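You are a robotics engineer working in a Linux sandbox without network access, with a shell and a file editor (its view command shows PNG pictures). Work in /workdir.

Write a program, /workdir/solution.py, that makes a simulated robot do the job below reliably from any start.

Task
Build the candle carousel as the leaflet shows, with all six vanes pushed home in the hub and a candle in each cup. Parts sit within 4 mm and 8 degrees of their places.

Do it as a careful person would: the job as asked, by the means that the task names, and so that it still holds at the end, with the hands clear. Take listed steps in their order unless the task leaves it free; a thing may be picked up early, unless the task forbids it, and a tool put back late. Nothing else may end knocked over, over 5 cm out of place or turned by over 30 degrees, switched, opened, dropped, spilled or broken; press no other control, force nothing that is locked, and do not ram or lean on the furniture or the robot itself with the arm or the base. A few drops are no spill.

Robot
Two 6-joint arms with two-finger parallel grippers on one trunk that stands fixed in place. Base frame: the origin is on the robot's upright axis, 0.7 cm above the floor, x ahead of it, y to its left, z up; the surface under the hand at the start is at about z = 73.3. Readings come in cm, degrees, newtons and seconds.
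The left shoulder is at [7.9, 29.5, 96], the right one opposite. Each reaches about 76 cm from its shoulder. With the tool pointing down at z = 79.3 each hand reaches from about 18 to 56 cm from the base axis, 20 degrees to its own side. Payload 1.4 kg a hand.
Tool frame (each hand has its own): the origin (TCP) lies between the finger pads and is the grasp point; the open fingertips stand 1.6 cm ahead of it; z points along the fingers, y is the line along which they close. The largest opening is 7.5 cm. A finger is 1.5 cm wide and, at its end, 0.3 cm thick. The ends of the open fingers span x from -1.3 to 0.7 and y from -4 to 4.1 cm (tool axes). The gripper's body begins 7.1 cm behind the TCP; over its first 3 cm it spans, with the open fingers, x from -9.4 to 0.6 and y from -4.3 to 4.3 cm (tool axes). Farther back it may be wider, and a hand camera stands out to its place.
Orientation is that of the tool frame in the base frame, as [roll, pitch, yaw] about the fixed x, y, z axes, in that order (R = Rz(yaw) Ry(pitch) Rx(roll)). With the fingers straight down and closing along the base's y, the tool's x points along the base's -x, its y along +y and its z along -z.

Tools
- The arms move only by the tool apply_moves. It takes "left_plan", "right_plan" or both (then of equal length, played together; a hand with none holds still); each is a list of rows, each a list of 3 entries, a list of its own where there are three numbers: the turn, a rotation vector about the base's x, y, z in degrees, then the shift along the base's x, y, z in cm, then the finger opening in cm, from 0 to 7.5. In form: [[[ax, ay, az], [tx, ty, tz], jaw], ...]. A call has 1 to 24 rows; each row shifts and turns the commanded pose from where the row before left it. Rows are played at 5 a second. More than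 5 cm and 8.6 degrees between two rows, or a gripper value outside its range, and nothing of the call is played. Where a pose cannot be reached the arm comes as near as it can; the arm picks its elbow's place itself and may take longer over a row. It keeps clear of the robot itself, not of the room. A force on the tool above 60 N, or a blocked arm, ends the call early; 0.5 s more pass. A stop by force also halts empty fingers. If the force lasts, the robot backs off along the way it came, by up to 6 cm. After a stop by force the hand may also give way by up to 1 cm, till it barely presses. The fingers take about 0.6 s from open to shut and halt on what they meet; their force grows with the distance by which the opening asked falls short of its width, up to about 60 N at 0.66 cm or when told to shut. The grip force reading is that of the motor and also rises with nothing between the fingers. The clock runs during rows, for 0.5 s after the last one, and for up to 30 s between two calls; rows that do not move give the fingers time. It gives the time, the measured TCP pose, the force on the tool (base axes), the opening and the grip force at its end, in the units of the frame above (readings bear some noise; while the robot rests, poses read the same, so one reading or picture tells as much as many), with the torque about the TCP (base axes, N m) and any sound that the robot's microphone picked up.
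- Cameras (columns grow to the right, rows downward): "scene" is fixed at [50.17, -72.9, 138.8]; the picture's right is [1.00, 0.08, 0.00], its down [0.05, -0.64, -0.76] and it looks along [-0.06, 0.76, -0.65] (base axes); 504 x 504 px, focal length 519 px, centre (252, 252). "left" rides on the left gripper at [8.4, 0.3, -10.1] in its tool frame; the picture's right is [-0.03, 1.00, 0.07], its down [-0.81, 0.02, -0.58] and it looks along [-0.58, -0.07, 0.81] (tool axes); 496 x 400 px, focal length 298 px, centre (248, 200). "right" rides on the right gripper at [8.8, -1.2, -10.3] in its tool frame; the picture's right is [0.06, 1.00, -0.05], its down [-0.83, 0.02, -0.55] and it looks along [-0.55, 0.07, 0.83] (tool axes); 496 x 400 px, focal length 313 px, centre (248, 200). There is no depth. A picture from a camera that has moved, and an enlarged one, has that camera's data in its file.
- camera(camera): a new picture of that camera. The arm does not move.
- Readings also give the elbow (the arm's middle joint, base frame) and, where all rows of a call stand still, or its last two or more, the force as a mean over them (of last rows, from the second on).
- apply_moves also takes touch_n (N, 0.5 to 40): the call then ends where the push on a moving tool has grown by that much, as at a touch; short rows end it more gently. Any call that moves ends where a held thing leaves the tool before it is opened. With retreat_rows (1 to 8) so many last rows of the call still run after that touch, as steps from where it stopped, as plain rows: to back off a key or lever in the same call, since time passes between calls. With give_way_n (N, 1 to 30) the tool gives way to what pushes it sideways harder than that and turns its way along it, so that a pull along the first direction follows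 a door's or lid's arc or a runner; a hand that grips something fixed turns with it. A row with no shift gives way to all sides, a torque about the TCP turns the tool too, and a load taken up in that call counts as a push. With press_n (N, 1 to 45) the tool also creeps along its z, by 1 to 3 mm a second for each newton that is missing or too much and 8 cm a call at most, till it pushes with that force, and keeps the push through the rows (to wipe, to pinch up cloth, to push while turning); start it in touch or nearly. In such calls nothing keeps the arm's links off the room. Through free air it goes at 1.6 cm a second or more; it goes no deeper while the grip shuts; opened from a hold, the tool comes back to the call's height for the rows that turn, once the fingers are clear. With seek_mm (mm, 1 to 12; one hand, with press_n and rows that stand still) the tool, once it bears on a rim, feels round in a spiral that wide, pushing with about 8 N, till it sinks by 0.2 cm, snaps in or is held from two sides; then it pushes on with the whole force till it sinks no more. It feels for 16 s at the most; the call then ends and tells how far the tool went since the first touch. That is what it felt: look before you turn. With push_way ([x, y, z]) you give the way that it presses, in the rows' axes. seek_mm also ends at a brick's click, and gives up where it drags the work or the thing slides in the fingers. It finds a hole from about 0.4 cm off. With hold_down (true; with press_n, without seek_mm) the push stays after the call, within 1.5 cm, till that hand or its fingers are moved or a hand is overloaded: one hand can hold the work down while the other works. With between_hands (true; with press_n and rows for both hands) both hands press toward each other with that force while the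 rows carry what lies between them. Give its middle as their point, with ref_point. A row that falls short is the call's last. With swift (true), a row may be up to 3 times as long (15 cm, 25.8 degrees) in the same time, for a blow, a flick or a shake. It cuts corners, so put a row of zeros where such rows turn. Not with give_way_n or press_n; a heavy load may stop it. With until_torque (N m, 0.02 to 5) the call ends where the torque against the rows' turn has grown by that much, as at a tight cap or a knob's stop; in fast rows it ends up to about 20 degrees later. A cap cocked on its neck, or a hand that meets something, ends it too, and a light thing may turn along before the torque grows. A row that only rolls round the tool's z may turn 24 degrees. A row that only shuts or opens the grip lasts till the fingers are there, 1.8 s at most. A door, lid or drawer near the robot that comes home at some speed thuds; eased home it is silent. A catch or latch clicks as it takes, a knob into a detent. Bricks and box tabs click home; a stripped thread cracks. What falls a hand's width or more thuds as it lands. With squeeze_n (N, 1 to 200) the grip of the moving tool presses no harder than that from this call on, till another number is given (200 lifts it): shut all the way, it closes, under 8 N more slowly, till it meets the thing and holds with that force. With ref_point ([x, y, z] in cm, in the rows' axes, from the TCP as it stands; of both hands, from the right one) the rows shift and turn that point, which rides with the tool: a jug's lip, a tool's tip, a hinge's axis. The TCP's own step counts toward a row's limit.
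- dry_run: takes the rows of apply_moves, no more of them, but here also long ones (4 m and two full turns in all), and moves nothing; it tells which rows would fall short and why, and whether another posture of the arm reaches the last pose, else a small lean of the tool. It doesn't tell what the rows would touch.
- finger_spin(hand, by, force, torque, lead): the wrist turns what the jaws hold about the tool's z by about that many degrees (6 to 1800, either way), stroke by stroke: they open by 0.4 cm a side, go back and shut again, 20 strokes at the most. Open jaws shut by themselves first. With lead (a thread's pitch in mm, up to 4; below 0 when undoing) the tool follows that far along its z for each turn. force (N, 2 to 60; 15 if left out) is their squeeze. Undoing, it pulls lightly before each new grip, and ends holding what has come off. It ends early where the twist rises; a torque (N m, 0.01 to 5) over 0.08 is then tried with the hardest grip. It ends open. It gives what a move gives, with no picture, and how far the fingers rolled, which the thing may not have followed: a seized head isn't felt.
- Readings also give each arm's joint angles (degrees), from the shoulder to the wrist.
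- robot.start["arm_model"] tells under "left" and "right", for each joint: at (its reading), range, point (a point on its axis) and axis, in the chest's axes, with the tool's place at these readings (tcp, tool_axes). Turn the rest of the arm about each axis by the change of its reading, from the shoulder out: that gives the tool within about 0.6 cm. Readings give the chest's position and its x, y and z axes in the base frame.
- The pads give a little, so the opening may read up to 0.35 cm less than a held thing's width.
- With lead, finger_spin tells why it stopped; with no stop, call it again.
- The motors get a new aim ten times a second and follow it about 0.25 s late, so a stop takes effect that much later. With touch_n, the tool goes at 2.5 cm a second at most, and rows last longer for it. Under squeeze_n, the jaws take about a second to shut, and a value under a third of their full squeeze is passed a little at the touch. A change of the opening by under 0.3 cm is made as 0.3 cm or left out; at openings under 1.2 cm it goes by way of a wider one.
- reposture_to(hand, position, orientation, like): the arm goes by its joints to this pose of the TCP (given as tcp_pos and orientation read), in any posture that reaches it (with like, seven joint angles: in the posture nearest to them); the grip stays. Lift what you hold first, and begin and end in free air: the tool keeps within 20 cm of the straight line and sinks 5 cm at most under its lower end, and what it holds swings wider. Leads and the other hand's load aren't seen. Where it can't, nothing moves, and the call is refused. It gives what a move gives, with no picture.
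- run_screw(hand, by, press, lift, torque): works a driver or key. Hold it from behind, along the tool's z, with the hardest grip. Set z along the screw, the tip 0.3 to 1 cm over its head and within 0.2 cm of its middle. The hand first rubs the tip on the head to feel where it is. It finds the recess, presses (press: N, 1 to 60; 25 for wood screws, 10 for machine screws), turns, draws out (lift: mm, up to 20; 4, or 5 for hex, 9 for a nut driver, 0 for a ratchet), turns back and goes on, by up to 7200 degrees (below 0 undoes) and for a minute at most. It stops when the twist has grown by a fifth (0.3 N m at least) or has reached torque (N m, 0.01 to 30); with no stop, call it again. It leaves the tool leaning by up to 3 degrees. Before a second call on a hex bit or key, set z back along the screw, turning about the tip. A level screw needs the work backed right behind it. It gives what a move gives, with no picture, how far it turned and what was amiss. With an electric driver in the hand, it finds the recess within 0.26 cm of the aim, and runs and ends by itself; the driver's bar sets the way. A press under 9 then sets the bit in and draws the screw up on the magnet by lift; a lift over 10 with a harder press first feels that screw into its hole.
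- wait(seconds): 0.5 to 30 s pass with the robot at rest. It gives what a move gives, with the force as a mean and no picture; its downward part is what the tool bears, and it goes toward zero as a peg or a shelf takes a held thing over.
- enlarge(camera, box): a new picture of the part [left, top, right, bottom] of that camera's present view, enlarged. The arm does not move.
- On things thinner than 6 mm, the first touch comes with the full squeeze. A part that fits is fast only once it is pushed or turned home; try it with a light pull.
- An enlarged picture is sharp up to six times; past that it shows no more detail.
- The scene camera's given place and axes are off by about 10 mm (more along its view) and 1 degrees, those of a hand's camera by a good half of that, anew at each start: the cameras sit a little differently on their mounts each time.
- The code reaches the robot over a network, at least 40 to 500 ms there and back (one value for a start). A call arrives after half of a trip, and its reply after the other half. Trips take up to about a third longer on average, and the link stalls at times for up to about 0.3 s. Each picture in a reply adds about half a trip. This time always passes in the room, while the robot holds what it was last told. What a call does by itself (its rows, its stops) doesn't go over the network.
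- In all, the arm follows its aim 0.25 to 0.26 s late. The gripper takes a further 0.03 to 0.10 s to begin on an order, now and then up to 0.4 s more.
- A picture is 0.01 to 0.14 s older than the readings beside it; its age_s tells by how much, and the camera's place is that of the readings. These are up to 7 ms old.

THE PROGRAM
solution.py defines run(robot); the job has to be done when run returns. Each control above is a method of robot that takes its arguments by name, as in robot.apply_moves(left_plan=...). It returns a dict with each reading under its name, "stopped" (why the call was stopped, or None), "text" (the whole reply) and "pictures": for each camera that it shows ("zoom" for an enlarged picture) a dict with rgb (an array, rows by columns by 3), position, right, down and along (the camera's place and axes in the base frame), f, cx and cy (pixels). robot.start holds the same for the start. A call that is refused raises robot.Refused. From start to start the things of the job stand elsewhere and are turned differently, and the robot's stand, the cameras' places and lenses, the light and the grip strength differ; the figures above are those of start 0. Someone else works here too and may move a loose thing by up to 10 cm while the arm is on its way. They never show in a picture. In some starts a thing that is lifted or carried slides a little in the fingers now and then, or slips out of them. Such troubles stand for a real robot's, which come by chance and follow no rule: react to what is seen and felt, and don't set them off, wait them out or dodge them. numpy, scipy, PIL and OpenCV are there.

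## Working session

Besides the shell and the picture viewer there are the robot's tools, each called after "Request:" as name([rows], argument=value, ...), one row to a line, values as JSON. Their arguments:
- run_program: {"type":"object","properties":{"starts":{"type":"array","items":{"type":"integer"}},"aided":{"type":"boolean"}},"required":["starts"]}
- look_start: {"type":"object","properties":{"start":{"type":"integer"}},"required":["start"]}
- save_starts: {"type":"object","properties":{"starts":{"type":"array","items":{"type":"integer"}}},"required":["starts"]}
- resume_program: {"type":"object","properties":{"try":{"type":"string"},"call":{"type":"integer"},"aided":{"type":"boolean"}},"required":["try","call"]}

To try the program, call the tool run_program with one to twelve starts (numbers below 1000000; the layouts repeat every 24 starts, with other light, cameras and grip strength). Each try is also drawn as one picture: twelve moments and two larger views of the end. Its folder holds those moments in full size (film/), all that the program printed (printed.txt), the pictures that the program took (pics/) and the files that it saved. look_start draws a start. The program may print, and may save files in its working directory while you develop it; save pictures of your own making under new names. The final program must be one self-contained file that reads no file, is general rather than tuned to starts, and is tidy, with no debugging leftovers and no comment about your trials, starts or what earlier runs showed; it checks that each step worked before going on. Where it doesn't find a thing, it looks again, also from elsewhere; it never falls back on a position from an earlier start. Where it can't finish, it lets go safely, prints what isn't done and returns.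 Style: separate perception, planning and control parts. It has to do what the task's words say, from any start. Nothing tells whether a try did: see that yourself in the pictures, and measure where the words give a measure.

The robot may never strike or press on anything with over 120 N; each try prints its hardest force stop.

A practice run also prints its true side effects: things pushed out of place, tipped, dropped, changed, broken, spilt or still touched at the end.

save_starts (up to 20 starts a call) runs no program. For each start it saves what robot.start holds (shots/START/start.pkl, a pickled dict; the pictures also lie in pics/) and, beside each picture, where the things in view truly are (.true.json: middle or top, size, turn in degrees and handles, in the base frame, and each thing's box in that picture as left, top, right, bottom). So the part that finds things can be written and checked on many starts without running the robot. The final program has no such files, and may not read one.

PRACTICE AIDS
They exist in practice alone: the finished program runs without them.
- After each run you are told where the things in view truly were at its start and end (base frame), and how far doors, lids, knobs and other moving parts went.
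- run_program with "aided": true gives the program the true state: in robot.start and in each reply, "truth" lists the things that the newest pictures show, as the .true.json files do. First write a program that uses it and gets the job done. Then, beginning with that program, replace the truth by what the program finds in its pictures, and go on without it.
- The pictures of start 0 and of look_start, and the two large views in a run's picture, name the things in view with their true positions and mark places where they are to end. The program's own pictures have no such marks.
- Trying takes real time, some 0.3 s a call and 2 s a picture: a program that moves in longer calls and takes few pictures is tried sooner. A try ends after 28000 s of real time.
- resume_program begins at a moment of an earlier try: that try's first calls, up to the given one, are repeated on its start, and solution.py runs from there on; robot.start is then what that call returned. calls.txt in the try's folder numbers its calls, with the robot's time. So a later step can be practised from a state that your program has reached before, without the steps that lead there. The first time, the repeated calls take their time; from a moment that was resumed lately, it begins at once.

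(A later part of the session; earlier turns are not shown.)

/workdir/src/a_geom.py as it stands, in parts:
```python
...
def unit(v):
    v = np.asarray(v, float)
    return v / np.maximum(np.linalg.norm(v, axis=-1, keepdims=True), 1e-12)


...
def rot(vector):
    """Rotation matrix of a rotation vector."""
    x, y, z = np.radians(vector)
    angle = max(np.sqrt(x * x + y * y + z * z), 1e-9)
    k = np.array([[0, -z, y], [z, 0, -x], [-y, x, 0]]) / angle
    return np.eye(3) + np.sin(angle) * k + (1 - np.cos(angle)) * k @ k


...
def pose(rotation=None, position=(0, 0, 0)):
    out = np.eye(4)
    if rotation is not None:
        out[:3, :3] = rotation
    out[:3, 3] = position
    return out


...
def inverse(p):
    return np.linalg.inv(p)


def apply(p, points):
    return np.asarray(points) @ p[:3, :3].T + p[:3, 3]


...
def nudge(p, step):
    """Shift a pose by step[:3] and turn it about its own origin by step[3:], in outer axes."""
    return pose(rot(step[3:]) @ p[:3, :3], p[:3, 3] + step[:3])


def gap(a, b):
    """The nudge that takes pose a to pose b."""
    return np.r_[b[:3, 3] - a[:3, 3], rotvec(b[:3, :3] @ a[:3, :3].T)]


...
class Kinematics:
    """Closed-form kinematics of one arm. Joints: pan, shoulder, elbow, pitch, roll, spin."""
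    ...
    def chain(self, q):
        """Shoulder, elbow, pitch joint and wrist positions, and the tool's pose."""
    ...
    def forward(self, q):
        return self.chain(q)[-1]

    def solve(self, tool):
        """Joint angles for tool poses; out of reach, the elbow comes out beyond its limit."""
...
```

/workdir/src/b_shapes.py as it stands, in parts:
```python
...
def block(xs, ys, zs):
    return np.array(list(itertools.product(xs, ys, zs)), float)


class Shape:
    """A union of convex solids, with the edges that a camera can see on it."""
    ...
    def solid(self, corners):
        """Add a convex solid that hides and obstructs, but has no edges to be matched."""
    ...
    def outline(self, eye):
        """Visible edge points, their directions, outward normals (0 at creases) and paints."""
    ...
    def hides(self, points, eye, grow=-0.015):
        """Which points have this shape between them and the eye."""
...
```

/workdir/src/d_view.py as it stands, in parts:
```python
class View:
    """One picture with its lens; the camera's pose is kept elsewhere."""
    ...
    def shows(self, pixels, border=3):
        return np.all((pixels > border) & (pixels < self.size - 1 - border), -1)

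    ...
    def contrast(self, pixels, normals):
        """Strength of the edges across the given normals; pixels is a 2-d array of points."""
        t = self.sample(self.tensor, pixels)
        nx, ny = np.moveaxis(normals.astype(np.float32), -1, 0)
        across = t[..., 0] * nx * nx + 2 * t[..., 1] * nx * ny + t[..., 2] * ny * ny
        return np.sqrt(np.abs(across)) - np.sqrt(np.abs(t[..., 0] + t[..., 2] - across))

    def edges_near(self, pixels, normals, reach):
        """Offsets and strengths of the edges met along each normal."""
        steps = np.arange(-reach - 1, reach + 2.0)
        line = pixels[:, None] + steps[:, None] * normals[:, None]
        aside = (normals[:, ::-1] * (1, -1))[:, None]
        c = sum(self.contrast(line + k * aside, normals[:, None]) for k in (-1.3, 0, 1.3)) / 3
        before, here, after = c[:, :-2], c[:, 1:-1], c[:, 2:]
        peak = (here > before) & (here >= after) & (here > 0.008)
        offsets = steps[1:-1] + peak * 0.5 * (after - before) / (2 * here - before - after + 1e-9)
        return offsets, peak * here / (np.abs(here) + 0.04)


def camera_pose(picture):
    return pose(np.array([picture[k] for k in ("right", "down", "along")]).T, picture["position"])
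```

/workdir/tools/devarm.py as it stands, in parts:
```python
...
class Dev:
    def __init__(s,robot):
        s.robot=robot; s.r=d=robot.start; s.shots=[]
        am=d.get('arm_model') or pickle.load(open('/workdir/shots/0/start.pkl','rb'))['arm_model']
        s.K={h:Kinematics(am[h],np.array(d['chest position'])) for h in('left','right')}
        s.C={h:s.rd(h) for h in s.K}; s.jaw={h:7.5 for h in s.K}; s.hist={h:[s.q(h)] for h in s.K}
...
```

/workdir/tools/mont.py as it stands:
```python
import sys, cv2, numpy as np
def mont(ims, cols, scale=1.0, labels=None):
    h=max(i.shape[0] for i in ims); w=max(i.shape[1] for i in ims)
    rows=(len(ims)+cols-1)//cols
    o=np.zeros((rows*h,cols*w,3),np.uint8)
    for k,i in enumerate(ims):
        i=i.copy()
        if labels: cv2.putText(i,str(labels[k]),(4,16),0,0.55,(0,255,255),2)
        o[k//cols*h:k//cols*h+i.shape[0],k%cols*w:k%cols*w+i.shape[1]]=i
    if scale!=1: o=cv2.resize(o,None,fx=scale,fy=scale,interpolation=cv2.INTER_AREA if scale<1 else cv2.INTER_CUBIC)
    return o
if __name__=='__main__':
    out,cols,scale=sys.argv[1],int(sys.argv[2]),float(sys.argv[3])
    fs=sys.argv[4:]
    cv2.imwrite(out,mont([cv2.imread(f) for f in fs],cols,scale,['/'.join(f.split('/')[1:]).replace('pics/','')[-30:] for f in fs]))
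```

View /workdir/v/a.png

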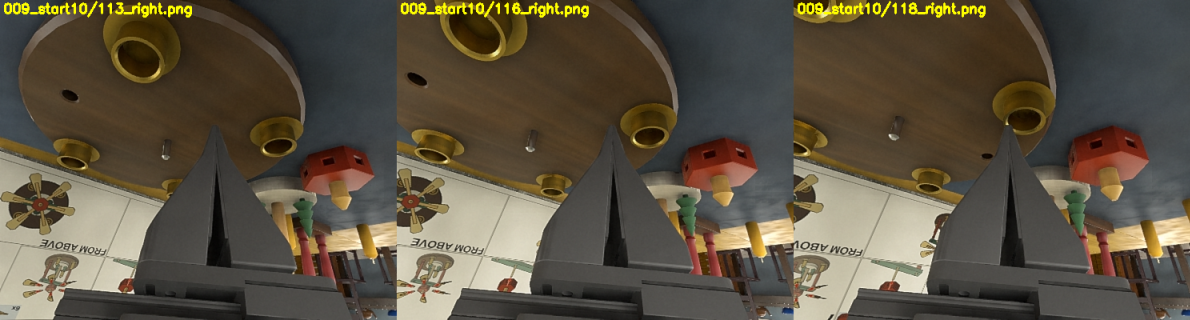

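View /workdir/v/b.png

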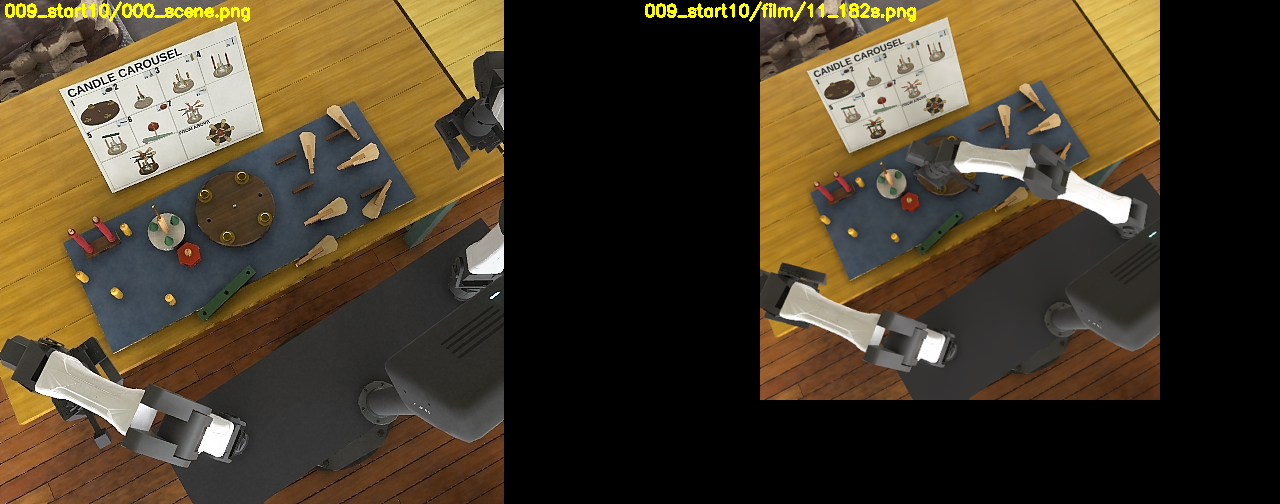

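```bash
cd /workdir && cat > src/e_fit.py <<'E'
@dataclass
class Fit:
    """Where a shape lies before a camera, and how well the picture bears that out."""
    relative: np.ndarray
    scale: float
    information: np.ndarray
    quality: float
    support: int
    surprise: float

    @property
    def merit(self):
        return self.quality * min(1.0, 0.8 + self.support / 300) - 0.004 * self.surprise


class Matcher:
    """Aligns a shape's outline with the edges of a view.

    The seven unknowns are a nudge of the pose, in camera axes, and the change of size.
    `hidden` tells which points, in camera coordinates, other things cover."""

    def __init__(self, view, shape, relative, scale, spread, hidden=None):
        self.view, self.shape, self.hidden = view, shape, hidden
        self.relative, self.scale = relative, scale
        self.spread = spread + 1e-8 * np.eye(7)
        self.stiffness = np.linalg.inv(self.spread)

    def trace(self, change, most=400):
        """Outline pixels, their normals, paints, depths and slopes against the unknowns."""
        relative, scale = nudge(self.relative, change[:6]), self.scale + change[6]
        axes = relative[:3, :3]
        points, along, outward, paint = self.shape.outline(-axes.T @ relative[:3, 3] / scale)
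        arms = scale * points @ axes.T
        points = arms + relative[:3, 3]
        keep = np.flatnonzero(self.view.shows(self.view.pixels(points)) & (points[:, 2] > 2))
        keep = keep[::len(keep) // (2 * most) + 1]
        if self.hidden and len(keep):
            keep = keep[~self.hidden(points[keep])]
        keep = keep[::len(keep) // most + 1]
        points, arms, outward = points[keep], arms[keep], outward[keep]
        pixels = self.view.pixels(points)
        normals = unit(self.view.pixels(points + 0.01 * along[keep] @ axes.T) - pixels)
        normals = normals[:, ::-1] * (1, -1)
        outside = self.view.pixels(points + 0.01 * outward @ axes.T) - pixels
        normals[np.sum(normals * outside, 1) < 0] *= -1
        depth = points[:, 2:]
        slope = np.c_[normals, -np.sum(normals * points[:, :2] / depth, 1)] * self.view.f / depth
        slopes = np.c_[slope, np.radians(np.cross(arms, slope)), np.sum(slope * arms, 1) / scale]
        return pixels, normals, paint[keep] * outward.any(1), depth[:, 0], slopes

    def slides(self, change, count):
        """Starting values that slide the whole outline onto strong edges."""
        pixels, normals, paint, depth, _ = self.trace(change, 120)
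        if len(pixels) < 12:
            return []
        f, relative = self.view.f, nudge(self.relative, change[:6])
        ray = np.r_[(pixels.mean(0) - self.view.centre) / f, 1]
        slope = np.c_[np.eye(2), -ray[:2]] * f / depth.mean()
        arm = ray * depth.mean() - relative[:3, 3]
        slopes = np.c_[slope, np.radians(np.cross(arm, slope)), slope @ arm / self.scale]
        spread = slopes @ self.spread @ slopes.T + np.eye(2)
        reach = np.minimum(3.5 * np.sqrt(np.diag(spread)), 130)
        if reach.max() < 6:
            return [change]
        step = max(1.5, reach.max() / 45)
        grid = np.stack(np.meshgrid(*(np.arange(-r, r, step) for r in reach)), -1)
        shifts = grid.reshape(-1, 2)
        score = self.view.likeness(pixels[:, None] + shifts, normals[:, None], paint[:, None])
        score = cv2.GaussianBlur(score.mean(0).reshape(grid.shape[:2]), (0, 0), 1.0)
        peak = (score == cv2.dilate(score, np.ones((5, 5)))).ravel()
        weighted = shifts @ np.linalg.inv(spread)
        score = score.ravel() * peak * np.exp(-0.02 * np.sum(weighted * shifts, 1))
        best = [i for i in np.argsort(-score)[:count] if score[i] > 0.6 * score.max()]
        return [change + self.spread @ slopes.T @ weighted[i] for i in best]

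    def refine(self, change, blurs):
        for blur in blurs:
            pixels, normals, paint, depth, slopes = self.trace(change, 150 if blur > 2 else 400)
            if len(pixels) < 12:
                return None
            offsets, strength = self.view.edges_near(pixels, normals, paint, int(2.5 * blur) + 2)
            noise = np.maximum(0.4 * blur, 0.012 * self.view.f / depth)
            trust = min(1.0, 80 / len(pixels)) / noise**2
            step = np.zeros(7)
            for width in (blur, blur, 0.8 * blur, 0.7 * blur):
                pull = strength * np.exp(-0.5 * ((offsets - (slopes @ step)[:, None]) / width)**2)
                chosen = offsets[np.arange(len(pixels)), pull.argmax(1)]
                weighted = slopes.T * pull.max(1) * trust
                information = weighted @ slopes
                step = np.linalg.solve(information + self.stiffness,
                                       weighted @ chosen - self.stiffness @ change)
            change = change + step
        near = np.abs(offsets - (slopes @ step)[:, None]) < np.maximum(1.2, 3 * noise)[:, None]
        quality = np.minimum((strength * near).max(1) / 0.35, 1).mean()
        return Fit(nudge(self.relative, change[:6]), self.scale + change[6], information,
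                   quality, len(pixels), change @ self.stiffness @ change)

    def best(self, starts=(np.zeros(7),), good=0.75):
        """The best fit from the given starting values, or None if too little is in view."""
        fits = []
        for start in starts:
            for change in self.slides(start, 3):
                for blurs in ((3, 2, 1.3), (8, 5, 3, 2, 1.3)):
                    if max((fit.merit for fit in fits), default=0) < good or len(starts) > 1:
                        fits += filter(None, [self.refine(change, blurs)])
        return max(fits, key=lambda fit: fit.merit, default=None)


E
python3 - <<'E'
s=open('/workdir/src/d_view.py').read()
s=s.replace("    def edges_near(self, pixels, normals, reach):",'''    def painted(self, pixels, paint):
        return 1.0

    def likeness(self, pixels, normals, paint):
        """How much the picture looks like the border of something with the given paint."""
        c = np.maximum(self.contrast(pixels, normals), 0)
        return c / (c + 0.04) * self.painted(pixels - 2.5 * normals, paint)

    def edges_near(self, pixels, normals, paint, reach):''').replace("return offsets, peak * here / (np.abs(here) + 0.04)","inside = self.painted(line[:, 1:-1] - 2.5 * normals[:, None], paint[:, None])\n        return offsets, peak * here / (np.abs(here) + 0.04) * inside")
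open('/workdir/src/d_view.py','w').write(s)
E
cat > tools/kin1.py <<'E'
import pickle,sys,time,os
os.environ['OMP_NUM_THREADS']=os.environ['OPENBLAS_NUM_THREADS']='1'
for f in('a_geom','b_shapes','c_kit','d_view','e_fit'): exec(open('/workdir/src/'+f+'.py').read())
np.set_printoptions(precision=2,suppress=True,linewidth=200)
out={}
for st,bp,yaw,sc in((7,(50.1,11.7,75.46),-85,1.0),(4,(46.3,14.0,74.4),-84,79.7/80.9),(10,(51.8,1.25,74.95),-95,1.03)):
    S=pickle.load(open(f'/workdir/runs/009_start{st}/shots.pkl','rb'))[1:]
    B=pose(rot(Z*yaw),bp); t=time.time(); res=[]
    for s in S:
        h=s['cam']; v=View(s['pic'],h); C=camera_pose(s['pic']); M=inverse(s['T'][h])@C; w=s['read'][h+'_grip_width']/2
        F=Shape()
        for k in(1,-1): F.solid(np.vstack([block((-1.4,0),(k*w,k*(w+.4)),(1.7,)),block((-1.4,8),(k*w,k*(w+2.5)),(-7,))]))
        F.solid(block((-1,8),(-6,6),(-7,-7.5)))
        F=Shape()
        for k in(1,-1): F.solid(np.vstack([block((-1.4,0.7),(k*w,k*(w+.4)),(1.7,)),block((-8,.7),(k*w,k*(w+2.8)),(-7,))]))
        F.solid(block((-9,.6),(-6,6),(-7,-12)))
        rel=inverse(C)@B; o=rel[:3,3]
        A=np.eye(7); A[:3,3:6]=np.radians(np.cross(np.eye(3),o).T)
        P=A@np.diag(np.array([.8,.8,.8,2.5,2.5,2.5,1e-4])**2)@A.T
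        fit=Matcher(v,SHAPES['base'],rel,sc,P,lambda p:F.hides(apply(M,p),M[:3,3],.3)).best(good=.7)
        if fit is None: continue
        s['pic'].pop('rgb'); res.append(dict(s,rel=fit.relative,H=fit.information,quality=fit.quality))
    print(st,time.time()-t,np.array([r['quality'] for r in res]))
    out[st]=(B,res)
pickle.dump(out,open('/workdir/v/kin.pkl','wb'))
E
timeout 300 python3 tools/kin1.py
```

```text
7 2.2846198081970215 [0.92 0.97 0.93 0.93 0.94 0.94 0.94 0.95 0.94 0.92 0.96 0.94 0.94 0.83 0.93 0.96 0.94 0.95 0.94 0.93 0.96 0.93 0.93 0.89 0.97 0.96 0.94 0.96 0.93 0.97 0.94 0.94 0.93 0.95 0.93 0.91 0.88 0.97 0.95
 0.9 ]
4 2.5510265827178955 [0.95 0.9  0.94 0.91 0.94 0.94 0.95 0.9  0.95 0.97 0.93 0.95 0.94 0.92 0.95 0.91 0.9  0.95 0.91 0.93 0.97 0.92 0.97 0.94 0.78 0.94 0.98 0.98 0.93 0.95 0.94 0.96 0.96 0.78 0.79 0.93 0.94 0.94 0.94
 0.9 ]
10 2.270191192626953 [0.93 0.97 0.95 0.95 0.91 0.87 0.91 0.91 0.91 0.78 0.97 0.94 0.96 0.92 0.95 0.94 0.96 0.94 0.96 0.96 0.94 0.95 0.96 0.94 0.97 0.95 0.97 0.98 0.95 0.95 0.97 0.95 0.97 0.95 0.94 0.95 0.95 0.91 0.95
 0.92]
```

```bash
cd /workdir && cat > tools/kin2.py <<'E'
import pickle,sys,time,os
os.environ['OMP_NUM_THREADS']=os.environ['OPENBLAS_NUM_THREADS']='1'
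for f in('a_geom','b_shapes','d_view'): exec(open('/workdir/src/'+f+'.py').read())
np.set_printoptions(precision=2,suppress=True,linewidth=200)
D=pickle.load(open('/workdir/v/kin.pkl','rb'))
def grav(K,q):
    def U(q):
        s,e,p,w,T=K.chain(q); return 1.5*(s+e)[2]/2+1.0*(e+p)[2]/2+.45*p[2]+.45*w[2]+.8*(w+5*T[:3,2])[2]
    return np.array([(U(q+e*.01)-U(q))/.01 for e in np.eye(6)])*57.3*.0981
for st,(B,res) in D.items():
    d=pickle.load(open(f'/workdir/shots/{st}/start.pkl','rb'))
    for h in('left','right'):
        K=Kinematics(d['arm_model'][h],np.array(d['chest position']))
        R=[r for r in res if r['cam']==h and r['quality']>.85]
        q=np.array([K.solve(r['T'][h]) for r in R]); M=np.mean([inverse(r['T'][h])@camera_pose(r['pic']) for r in R],0)
        lag=np.array([K.solve(r['C'][h]) for r in R])-q; G=np.array([grav(K,x) for x in q]); sg=np.tanh((q-np.array([r['hist'][h][-2] for r in R]))/1)
        L=[np.linalg.cholesky(np.linalg.inv(np.linalg.inv(r['H'][:6,:6])+np.diag([.03,.03,.03,.05,.05,.05])**2)).T for r in R]
        for name,use in(('off',(1,0,0,0)),('off+grav',(1,1,0,0)),('off+grav+dir',(1,1,1,0)),('off+grav+gain',(1,1,0,1)),('all',(1,1,1,1))):
            pr=np.r_[[1,1,1,.01,.01,1],[.5,.5,.5,1,1,1],.02,np.repeat(np.array(use)*[3,1,1,2]+1e-4,6)]
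            def err(x):
                T=K.forward(q+x[13:19]+x[19:25]*G+x[25:31]*sg+x[31:37]*q/100); o=[]
                for t,r in zip(T,R):
                    m=r['rel'].copy(); m[:3,3]*=1+x[12]; o.append(gap(inverse(t@nudge(M,x[6:12]))@nudge(B,x[:6]),m))
                return np.array(o)
            x=least_squares(lambda y:np.r_[np.concatenate([l@e for l,e in zip(L,err(y*pr))]),y],np.zeros(37),max_nfev=6).x*pr
            print(st,h,name.ljust(14),err(x).std(0),*(('\n     off',x[13:19],'g',x[19:25],'dir',x[25:31],'gain',x[31:37],'\n     mount',x[6:12],'base',x[:6],x[12].round(4)) if name=='all' else ()))
E
timeout 500 python3 tools/kin2.py
```

```text
7 left off            [0.06 0.1  0.08 0.34 0.2  0.16]
7 left off+grav       [0.05 0.08 0.07 0.32 0.18 0.15]
7 left off+grav+dir   [0.04 0.05 0.05 0.32 0.15 0.14]
7 left off+grav+gain  [0.05 0.08 0.07 0.32 0.18 0.15]
7 left all            [0.04 0.05 0.05 0.31 0.16 0.14] 
     off [ 0.79 -1.59  1.44  2.11  0.41  2.18] g [ 0.   -0.14  0.27 -0.85  0.21 -0.  ] dir [-0.17 -0.12 -0.07 -0.04 -0.11  0.01] gain [ 0.78 -0.67  0.63  0.95  0.69 -0.04] 
     mount [-0.06  0.59 -0.29 -0.47  0.08 -0.28] base [-1.21  0.59  0.43 -0.02  0.01 -0.15] 0.0092
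7 right off            [0.11 0.09 0.1  0.31 0.21 0.19]
7 right off+grav       [0.1  0.08 0.1  0.29 0.2  0.17]
7 right off+grav+dir   [0.07 0.08 0.07 0.29 0.2  0.16]
7 right off+grav+gain  [0.1  0.08 0.1  0.29 0.2  0.18]
7 right all            [0.06 0.07 0.08 0.27 0.17 0.16] 
     off [-0.74 -1.6  -0.45  0.15 -0.25 -1.69] g [ 0.   -0.18 -0.02 -0.28 -0.28 -0.  ] dir [-0.11 -0.09 -0.05 -0.05  0.03 -0.04] gain [ 1.47 -0.92  0.53  0.34  0.55  0.13] 
     mount [ 0.16 -0.56 -0.52  0.29 -0.17  0.29] base [-0.12 -0.14  0.36  0.01  0.01  0.1 ] 0.003
4 left off            [0.08 0.08 0.06 0.21 0.17 0.15]
4 left off+grav       [0.08 0.07 0.04 0.22 0.16 0.16]
4 left off+grav+dir   [0.04 0.05 0.03 0.2  0.09 0.12]
4 left off+grav+gain  [0.08 0.07 0.05 0.2  0.11 0.16]
4 left all            [0.04 0.05 0.03 0.21 0.09 0.12] 
     off [-0.99 -1.08 -1.45  2.01  2.43  0.81] g [-0.   -0.05 -0.3   0.99  0.22  0.  ] dir [-0.18 -0.06 -0.01 -0.02 -0.11 -0.05] gain [ 0.11  0.05 -0.16 -1.86  0.95  0.04] 
     mount [-0.06  0.18  0.2  -0.35 -0.22 -0.07] base [-0.33  0.11  0.72 -0.01  0.01  0.12] 0.0017
4 right off            [0.12 0.16 0.1  0.29 0.17 0.22]
4 right off+grav       [0.1  0.13 0.1  0.31 0.19 0.17]
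4 right off+grav+dir   [0.1  0.11 0.09 0.3  0.18 0.18]
4 right off+grav+gain  [0.09 0.1  0.09 0.29 0.15 0.17]
4 right all            [0.1  0.09 0.09 0.27 0.14 0.17] 
     off [-0.7   2.66 -1.87  0.73 -1.92 -3.12] g [ 0.    0.34 -0.13 -1.58 -0.26  0.  ] dir [-0.   -0.06  0.02  0.1   0.02 -0.02] gain [1.39 5.41 0.72 0.83 0.76 0.4 ] 
     mount [-0.43 -0.41  1.88  0.61 -0.13  0.03] base [-0.06 -0.13 -0.27  0.01  0.01  0.13] 0.0126
10 left off            [0.1  0.12 0.07 0.28 0.23 0.17]
10 left off+grav       [0.09 0.12 0.07 0.23 0.23 0.17]
10 left off+grav+dir   [0.06 0.05 0.05 0.24 0.16 0.14]
10 left off+grav+gain  [0.09 0.11 0.07 0.25 0.21 0.16]
10 left all            [0.06 0.05 0.05 0.24 0.16 0.13] 
     off [ 0.03  0.07  0.39  4.12  2.04 -4.66] g [-0.    0.05 -0.1   0.09  1.33  0.  ] dir [-0.18 -0.11 -0.03 -0.05 -0.06  0.07] gain [-0.12  0.76 -0.32  0.09 -0.63 -0.1 ] 
     mount [-0.82  0.02  0.08 -0.31  0.26 -0.59] base [-1.65  0.23  0.39 -0.01  0.01  0.64] -0.0022
10 right off            [0.12 0.11 0.15 0.3  0.22 0.19]
10 right off+grav       [0.11 0.1  0.14 0.28 0.22 0.15]
10 right off+grav+dir   [0.1  0.09 0.09 0.27 0.21 0.13]
10 right off+grav+gain  [0.11 0.09 0.14 0.3  0.22 0.15]
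10 right all            [0.1  0.07 0.08 0.28 0.22 0.13] 
     off [-0.4  -1.15  4.08 -2.65  0.67  1.4 ] g [ 0.    0.07  0.18 -0.08 -3.44  0.  ] dir [-0.13 -0.06 -0.01  0.03  0.01 -0.05] gain [ 0.18  1.36 -1.55 -1.44  1.73  0.03] 
     mount [-0.73 -0.17  0.43  0.23 -0.05  0.35] base [ 0.59 -0.17  0.53  0.02  0.01  0.5 ] -0.0119
```

```bash
cd /workdir
cat > /tmp/t.py <<'E'
import pickle,cv2,numpy as np,sys
sys.path.insert(0,'/workdir/tools')
from mont import mont
S=pickle.load(open('/workdir/runs/007_start7/shots.pkl','rb'))
o=[]
for i in (21,23):
    im=S[i]['pic']['rgb'][150:400,:,::-1]; im=(255*(im/255)**.6).astype(np.uint8)
    o.append(cv2.resize(im,None,fx=3,fy=3,interpolation=cv2.INTER_CUBIC))
cv2.imwrite('/workdir/v/a.png',mont(o,1))
E
python3 /tmp/t.py
```

```text
(no output)
```

View /workdir/v/a.png

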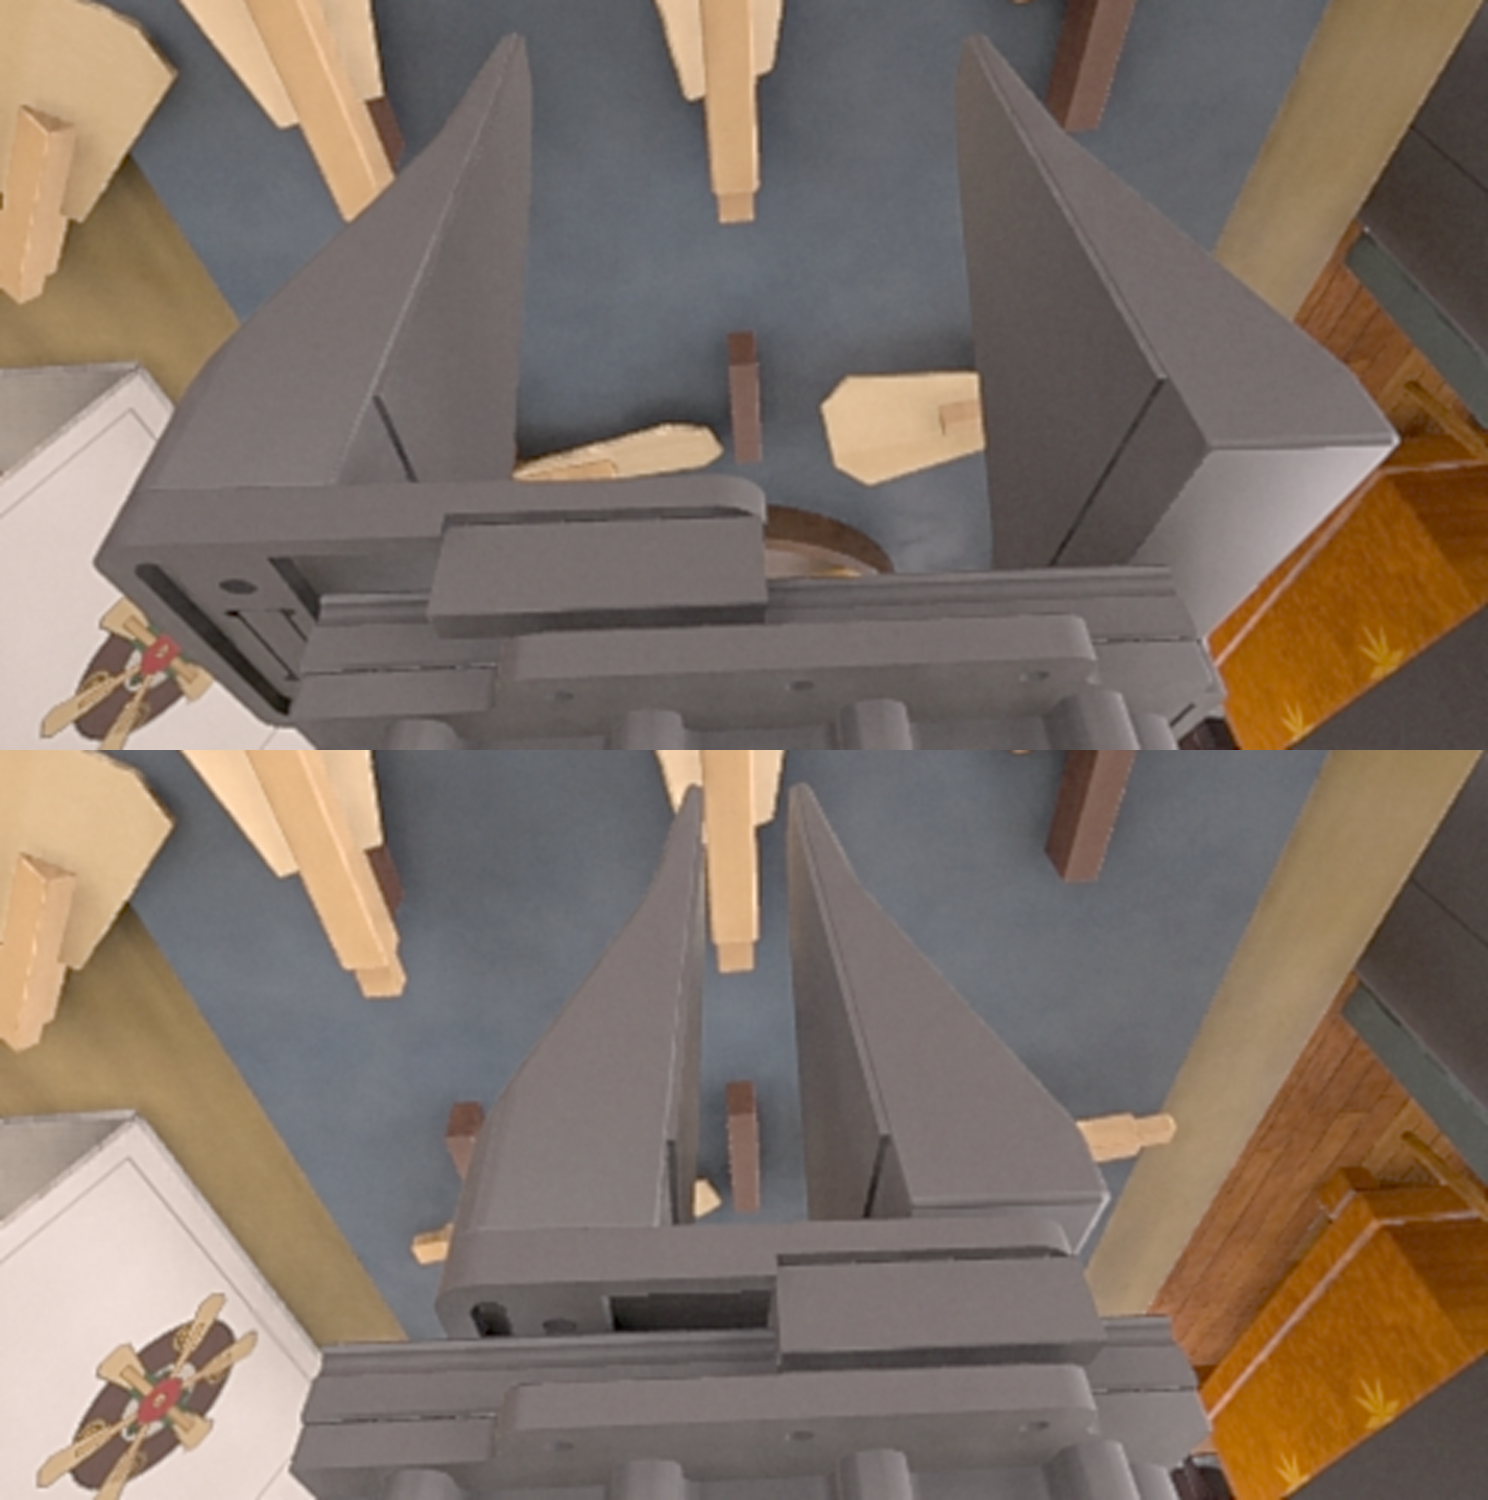

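```bash
cd /workdir && cat > /tmp/t.py <<'E'
import pickle
for f in('a_geom','b_shapes','d_view'): exec(open('/workdir/src/'+f+'.py').read())
np.set_printoptions(precision=2,suppress=True,linewidth=200)
S=pickle.load(open('/workdir/runs/007_start7/shots.pkl','rb'))
s=S[21]; v=View(s['pic'],'right'); M=inverse(s['T']['right'])@camera_pose(s['pic'])
def tri(a,b,k):
    uv=[(np.array(p)+.5)/3-.5+(0,150) for p in (a,b)]
    f=lambda x:np.concatenate([v.pixels(apply(inverse(M),x*(1,k,1)+Y*k*w))-u for w,u in zip((3.75,.735),uv)])
    return least_squares(f,np.zeros(3)).x
for n,a,b,k in(('tip',(978,35),(800,35),1),('tipL',(515,35),(692,35),-1),('backc',(957,75),(789,75),1),('backcL',(529,85),(703,85),-1),('pad',(1165,378),(887,383),1),('padL',(377,397),(669,391),-1),('rootin',(1208,447),(911,451),1),('rootout',(1397,440),(1107,444),1),('knee',(1345,365),(1075,370),1),('kneeL',(205,365),(500,358),-1),('out',(1062,130),(858,132),1),('outL',(440,132),(650,130),-1),('back',(984,450),(806,452),1),('back',(962,200),(793,201),1),('backL',(528,200),(702,199),-1),('backL',(517,430),(695,428),-1),('rack',(740,478),(1040,470),-1),('rack2',(97,565),(437,555),-1)):
    print(n,tri(a,b,k))
print(M)
E
timeout 60 python3 /tmp/t.py
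```

```text
tip [0.59 0.68 1.66]
tipL [ 0.14 -0.37  2.24]
backc [-0.41  0.61  1.93]
backcL [-0.65 -0.57  1.86]
pad [ 0.52  0.93 -5.05]
padL [ 0.21 -0.13 -4.93]
rootin [ 0.5   1.03 -5.83]
rootout [ 0.6   2.96 -5.85]
knee [ 0.62  2.94 -4.99]
kneeL [ 0.36  1.67 -4.61]
out [ 0.54  1.27 -0.83]
outL [ 0.2   0.25 -0.5 ]
back [-4.73  0.83 -2.8 ]
back [-2.05  0.68  0.44]
backL [-2.19 -0.56  0.58]
backL [-4.99 -0.47 -2.15]
rack [ 0.2  -3.85 -5.9 ]
rack2 [-0.14  2.   -6.43]
[[  0.05  -0.77  -0.64   7.84]
 [  1.     0.01   0.07  -0.44]
 [ -0.05  -0.64   0.77 -10.06]
 [  0.     0.     0.     1.  ]]
```

```bash
cd /workdir && ls -la . src tools runs
```

```text
.:
total 56
drwxr-xr-x  9 agent agent  4096 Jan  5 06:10 .
drwxr-xr-x 22 root  root   4096 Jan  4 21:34 ..
drwxr-xr-x  2 agent agent  4096 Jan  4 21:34 pics
drwxr-xr-x 16 agent agent  4096 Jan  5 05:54 runs
drwxr-xr-x 26 agent agent  4096 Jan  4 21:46 shots
-rw-r--r--  1 agent agent 14023 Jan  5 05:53 solution.py
drwxr-xr-x  2 agent agent  4096 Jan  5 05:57 src
drwxr-xr-x  3 agent agent  4096 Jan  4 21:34 start0
drwxr-xr-x  2 agent agent  4096 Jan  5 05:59 tools
drwxr-xr-x  2 agent agent  4096 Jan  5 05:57 v

runs:
total 64
drwxr-xr-x 16 agent agent 4096 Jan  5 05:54 .
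drwxr-xr-x  9 agent agent 4096 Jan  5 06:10 ..
drwxr-xr-x  3 agent agent 4096 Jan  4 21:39 002_start1
drwxr-xr-x  4 agent agent 4096 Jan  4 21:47 004_start1
drwxr-xr-x  4 agent agent 4096 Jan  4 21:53 005_start0
drwxr-xr-x  4 agent agent 4096 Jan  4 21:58 006_start0
drwxr-xr-x  4 agent agent 4096 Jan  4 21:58 006_start1
drwxr-xr-x  4 agent agent 4096 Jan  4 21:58 006_start2
drwxr-xr-x  4 agent agent 4096 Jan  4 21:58 006_start3
drwxr-xr-x  4 agent agent 4096 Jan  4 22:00 007_start7
drwxr-xr-x  4 agent agent 4096 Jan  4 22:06 008_start10
drwxr-xr-x  4 agent agent 4096 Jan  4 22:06 008_start4
drwxr-xr-x  4 agent agent 4096 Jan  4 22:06 008_start7
drwxr-xr-x  4 agent agent 4096 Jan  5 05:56 009_start10
drwxr-xr-x  4 agent agent 4096 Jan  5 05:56 009_start4
drwxr-xr-x  4 agent agent 4096 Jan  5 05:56 009_start7

src:
total 40
drwxr-xr-x 2 agent agent 4096 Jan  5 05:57 .
drwxr-xr-x 9 agent agent 4096 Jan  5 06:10 ..
-rw-r--r-- 1 agent agent 6115 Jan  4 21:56 a_geom.py
-rw-r--r-- 1 agent agent 5925 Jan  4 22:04 b_shapes.py
-rw-r--r-- 1 agent agent 3651 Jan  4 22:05 c_kit.py
-rw-r--r-- 1 agent agent 2799 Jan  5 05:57 d_view.py
-rw-r--r-- 1 agent agent 5633 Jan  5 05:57 e_fit.py

tools:
total 56
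drwxr-xr-x 2 agent agent 4096 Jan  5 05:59 .
drwxr-xr-x 9 agent agent 4096 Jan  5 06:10 ..
-rw-r--r-- 1 agent agent  768 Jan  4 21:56 cams.py
-rw-r--r-- 1 agent agent 2805 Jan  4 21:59 devarm.py
-rw-r--r-- 1 agent agent 4101 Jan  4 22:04 fit2.py
-rw-r--r-- 1 agent agent 1197 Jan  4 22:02 fitdims.py
-rw-r--r-- 1 agent agent 1562 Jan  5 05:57 kin1.py
-rw-r--r-- 1 agent agent 2012 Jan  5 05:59 kin2.py
-rw-r--r-- 1 agent agent  792 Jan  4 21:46 mont.py
-rw-r--r-- 1 agent agent 3440 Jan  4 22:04 params.py
-rw-r--r-- 1 agent agent  757 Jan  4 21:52 tab.py
-rw-r--r-- 1 agent agent  285 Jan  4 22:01 view.py
-rw-r--r-- 1 agent agent  233 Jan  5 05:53 watchdog.py
```

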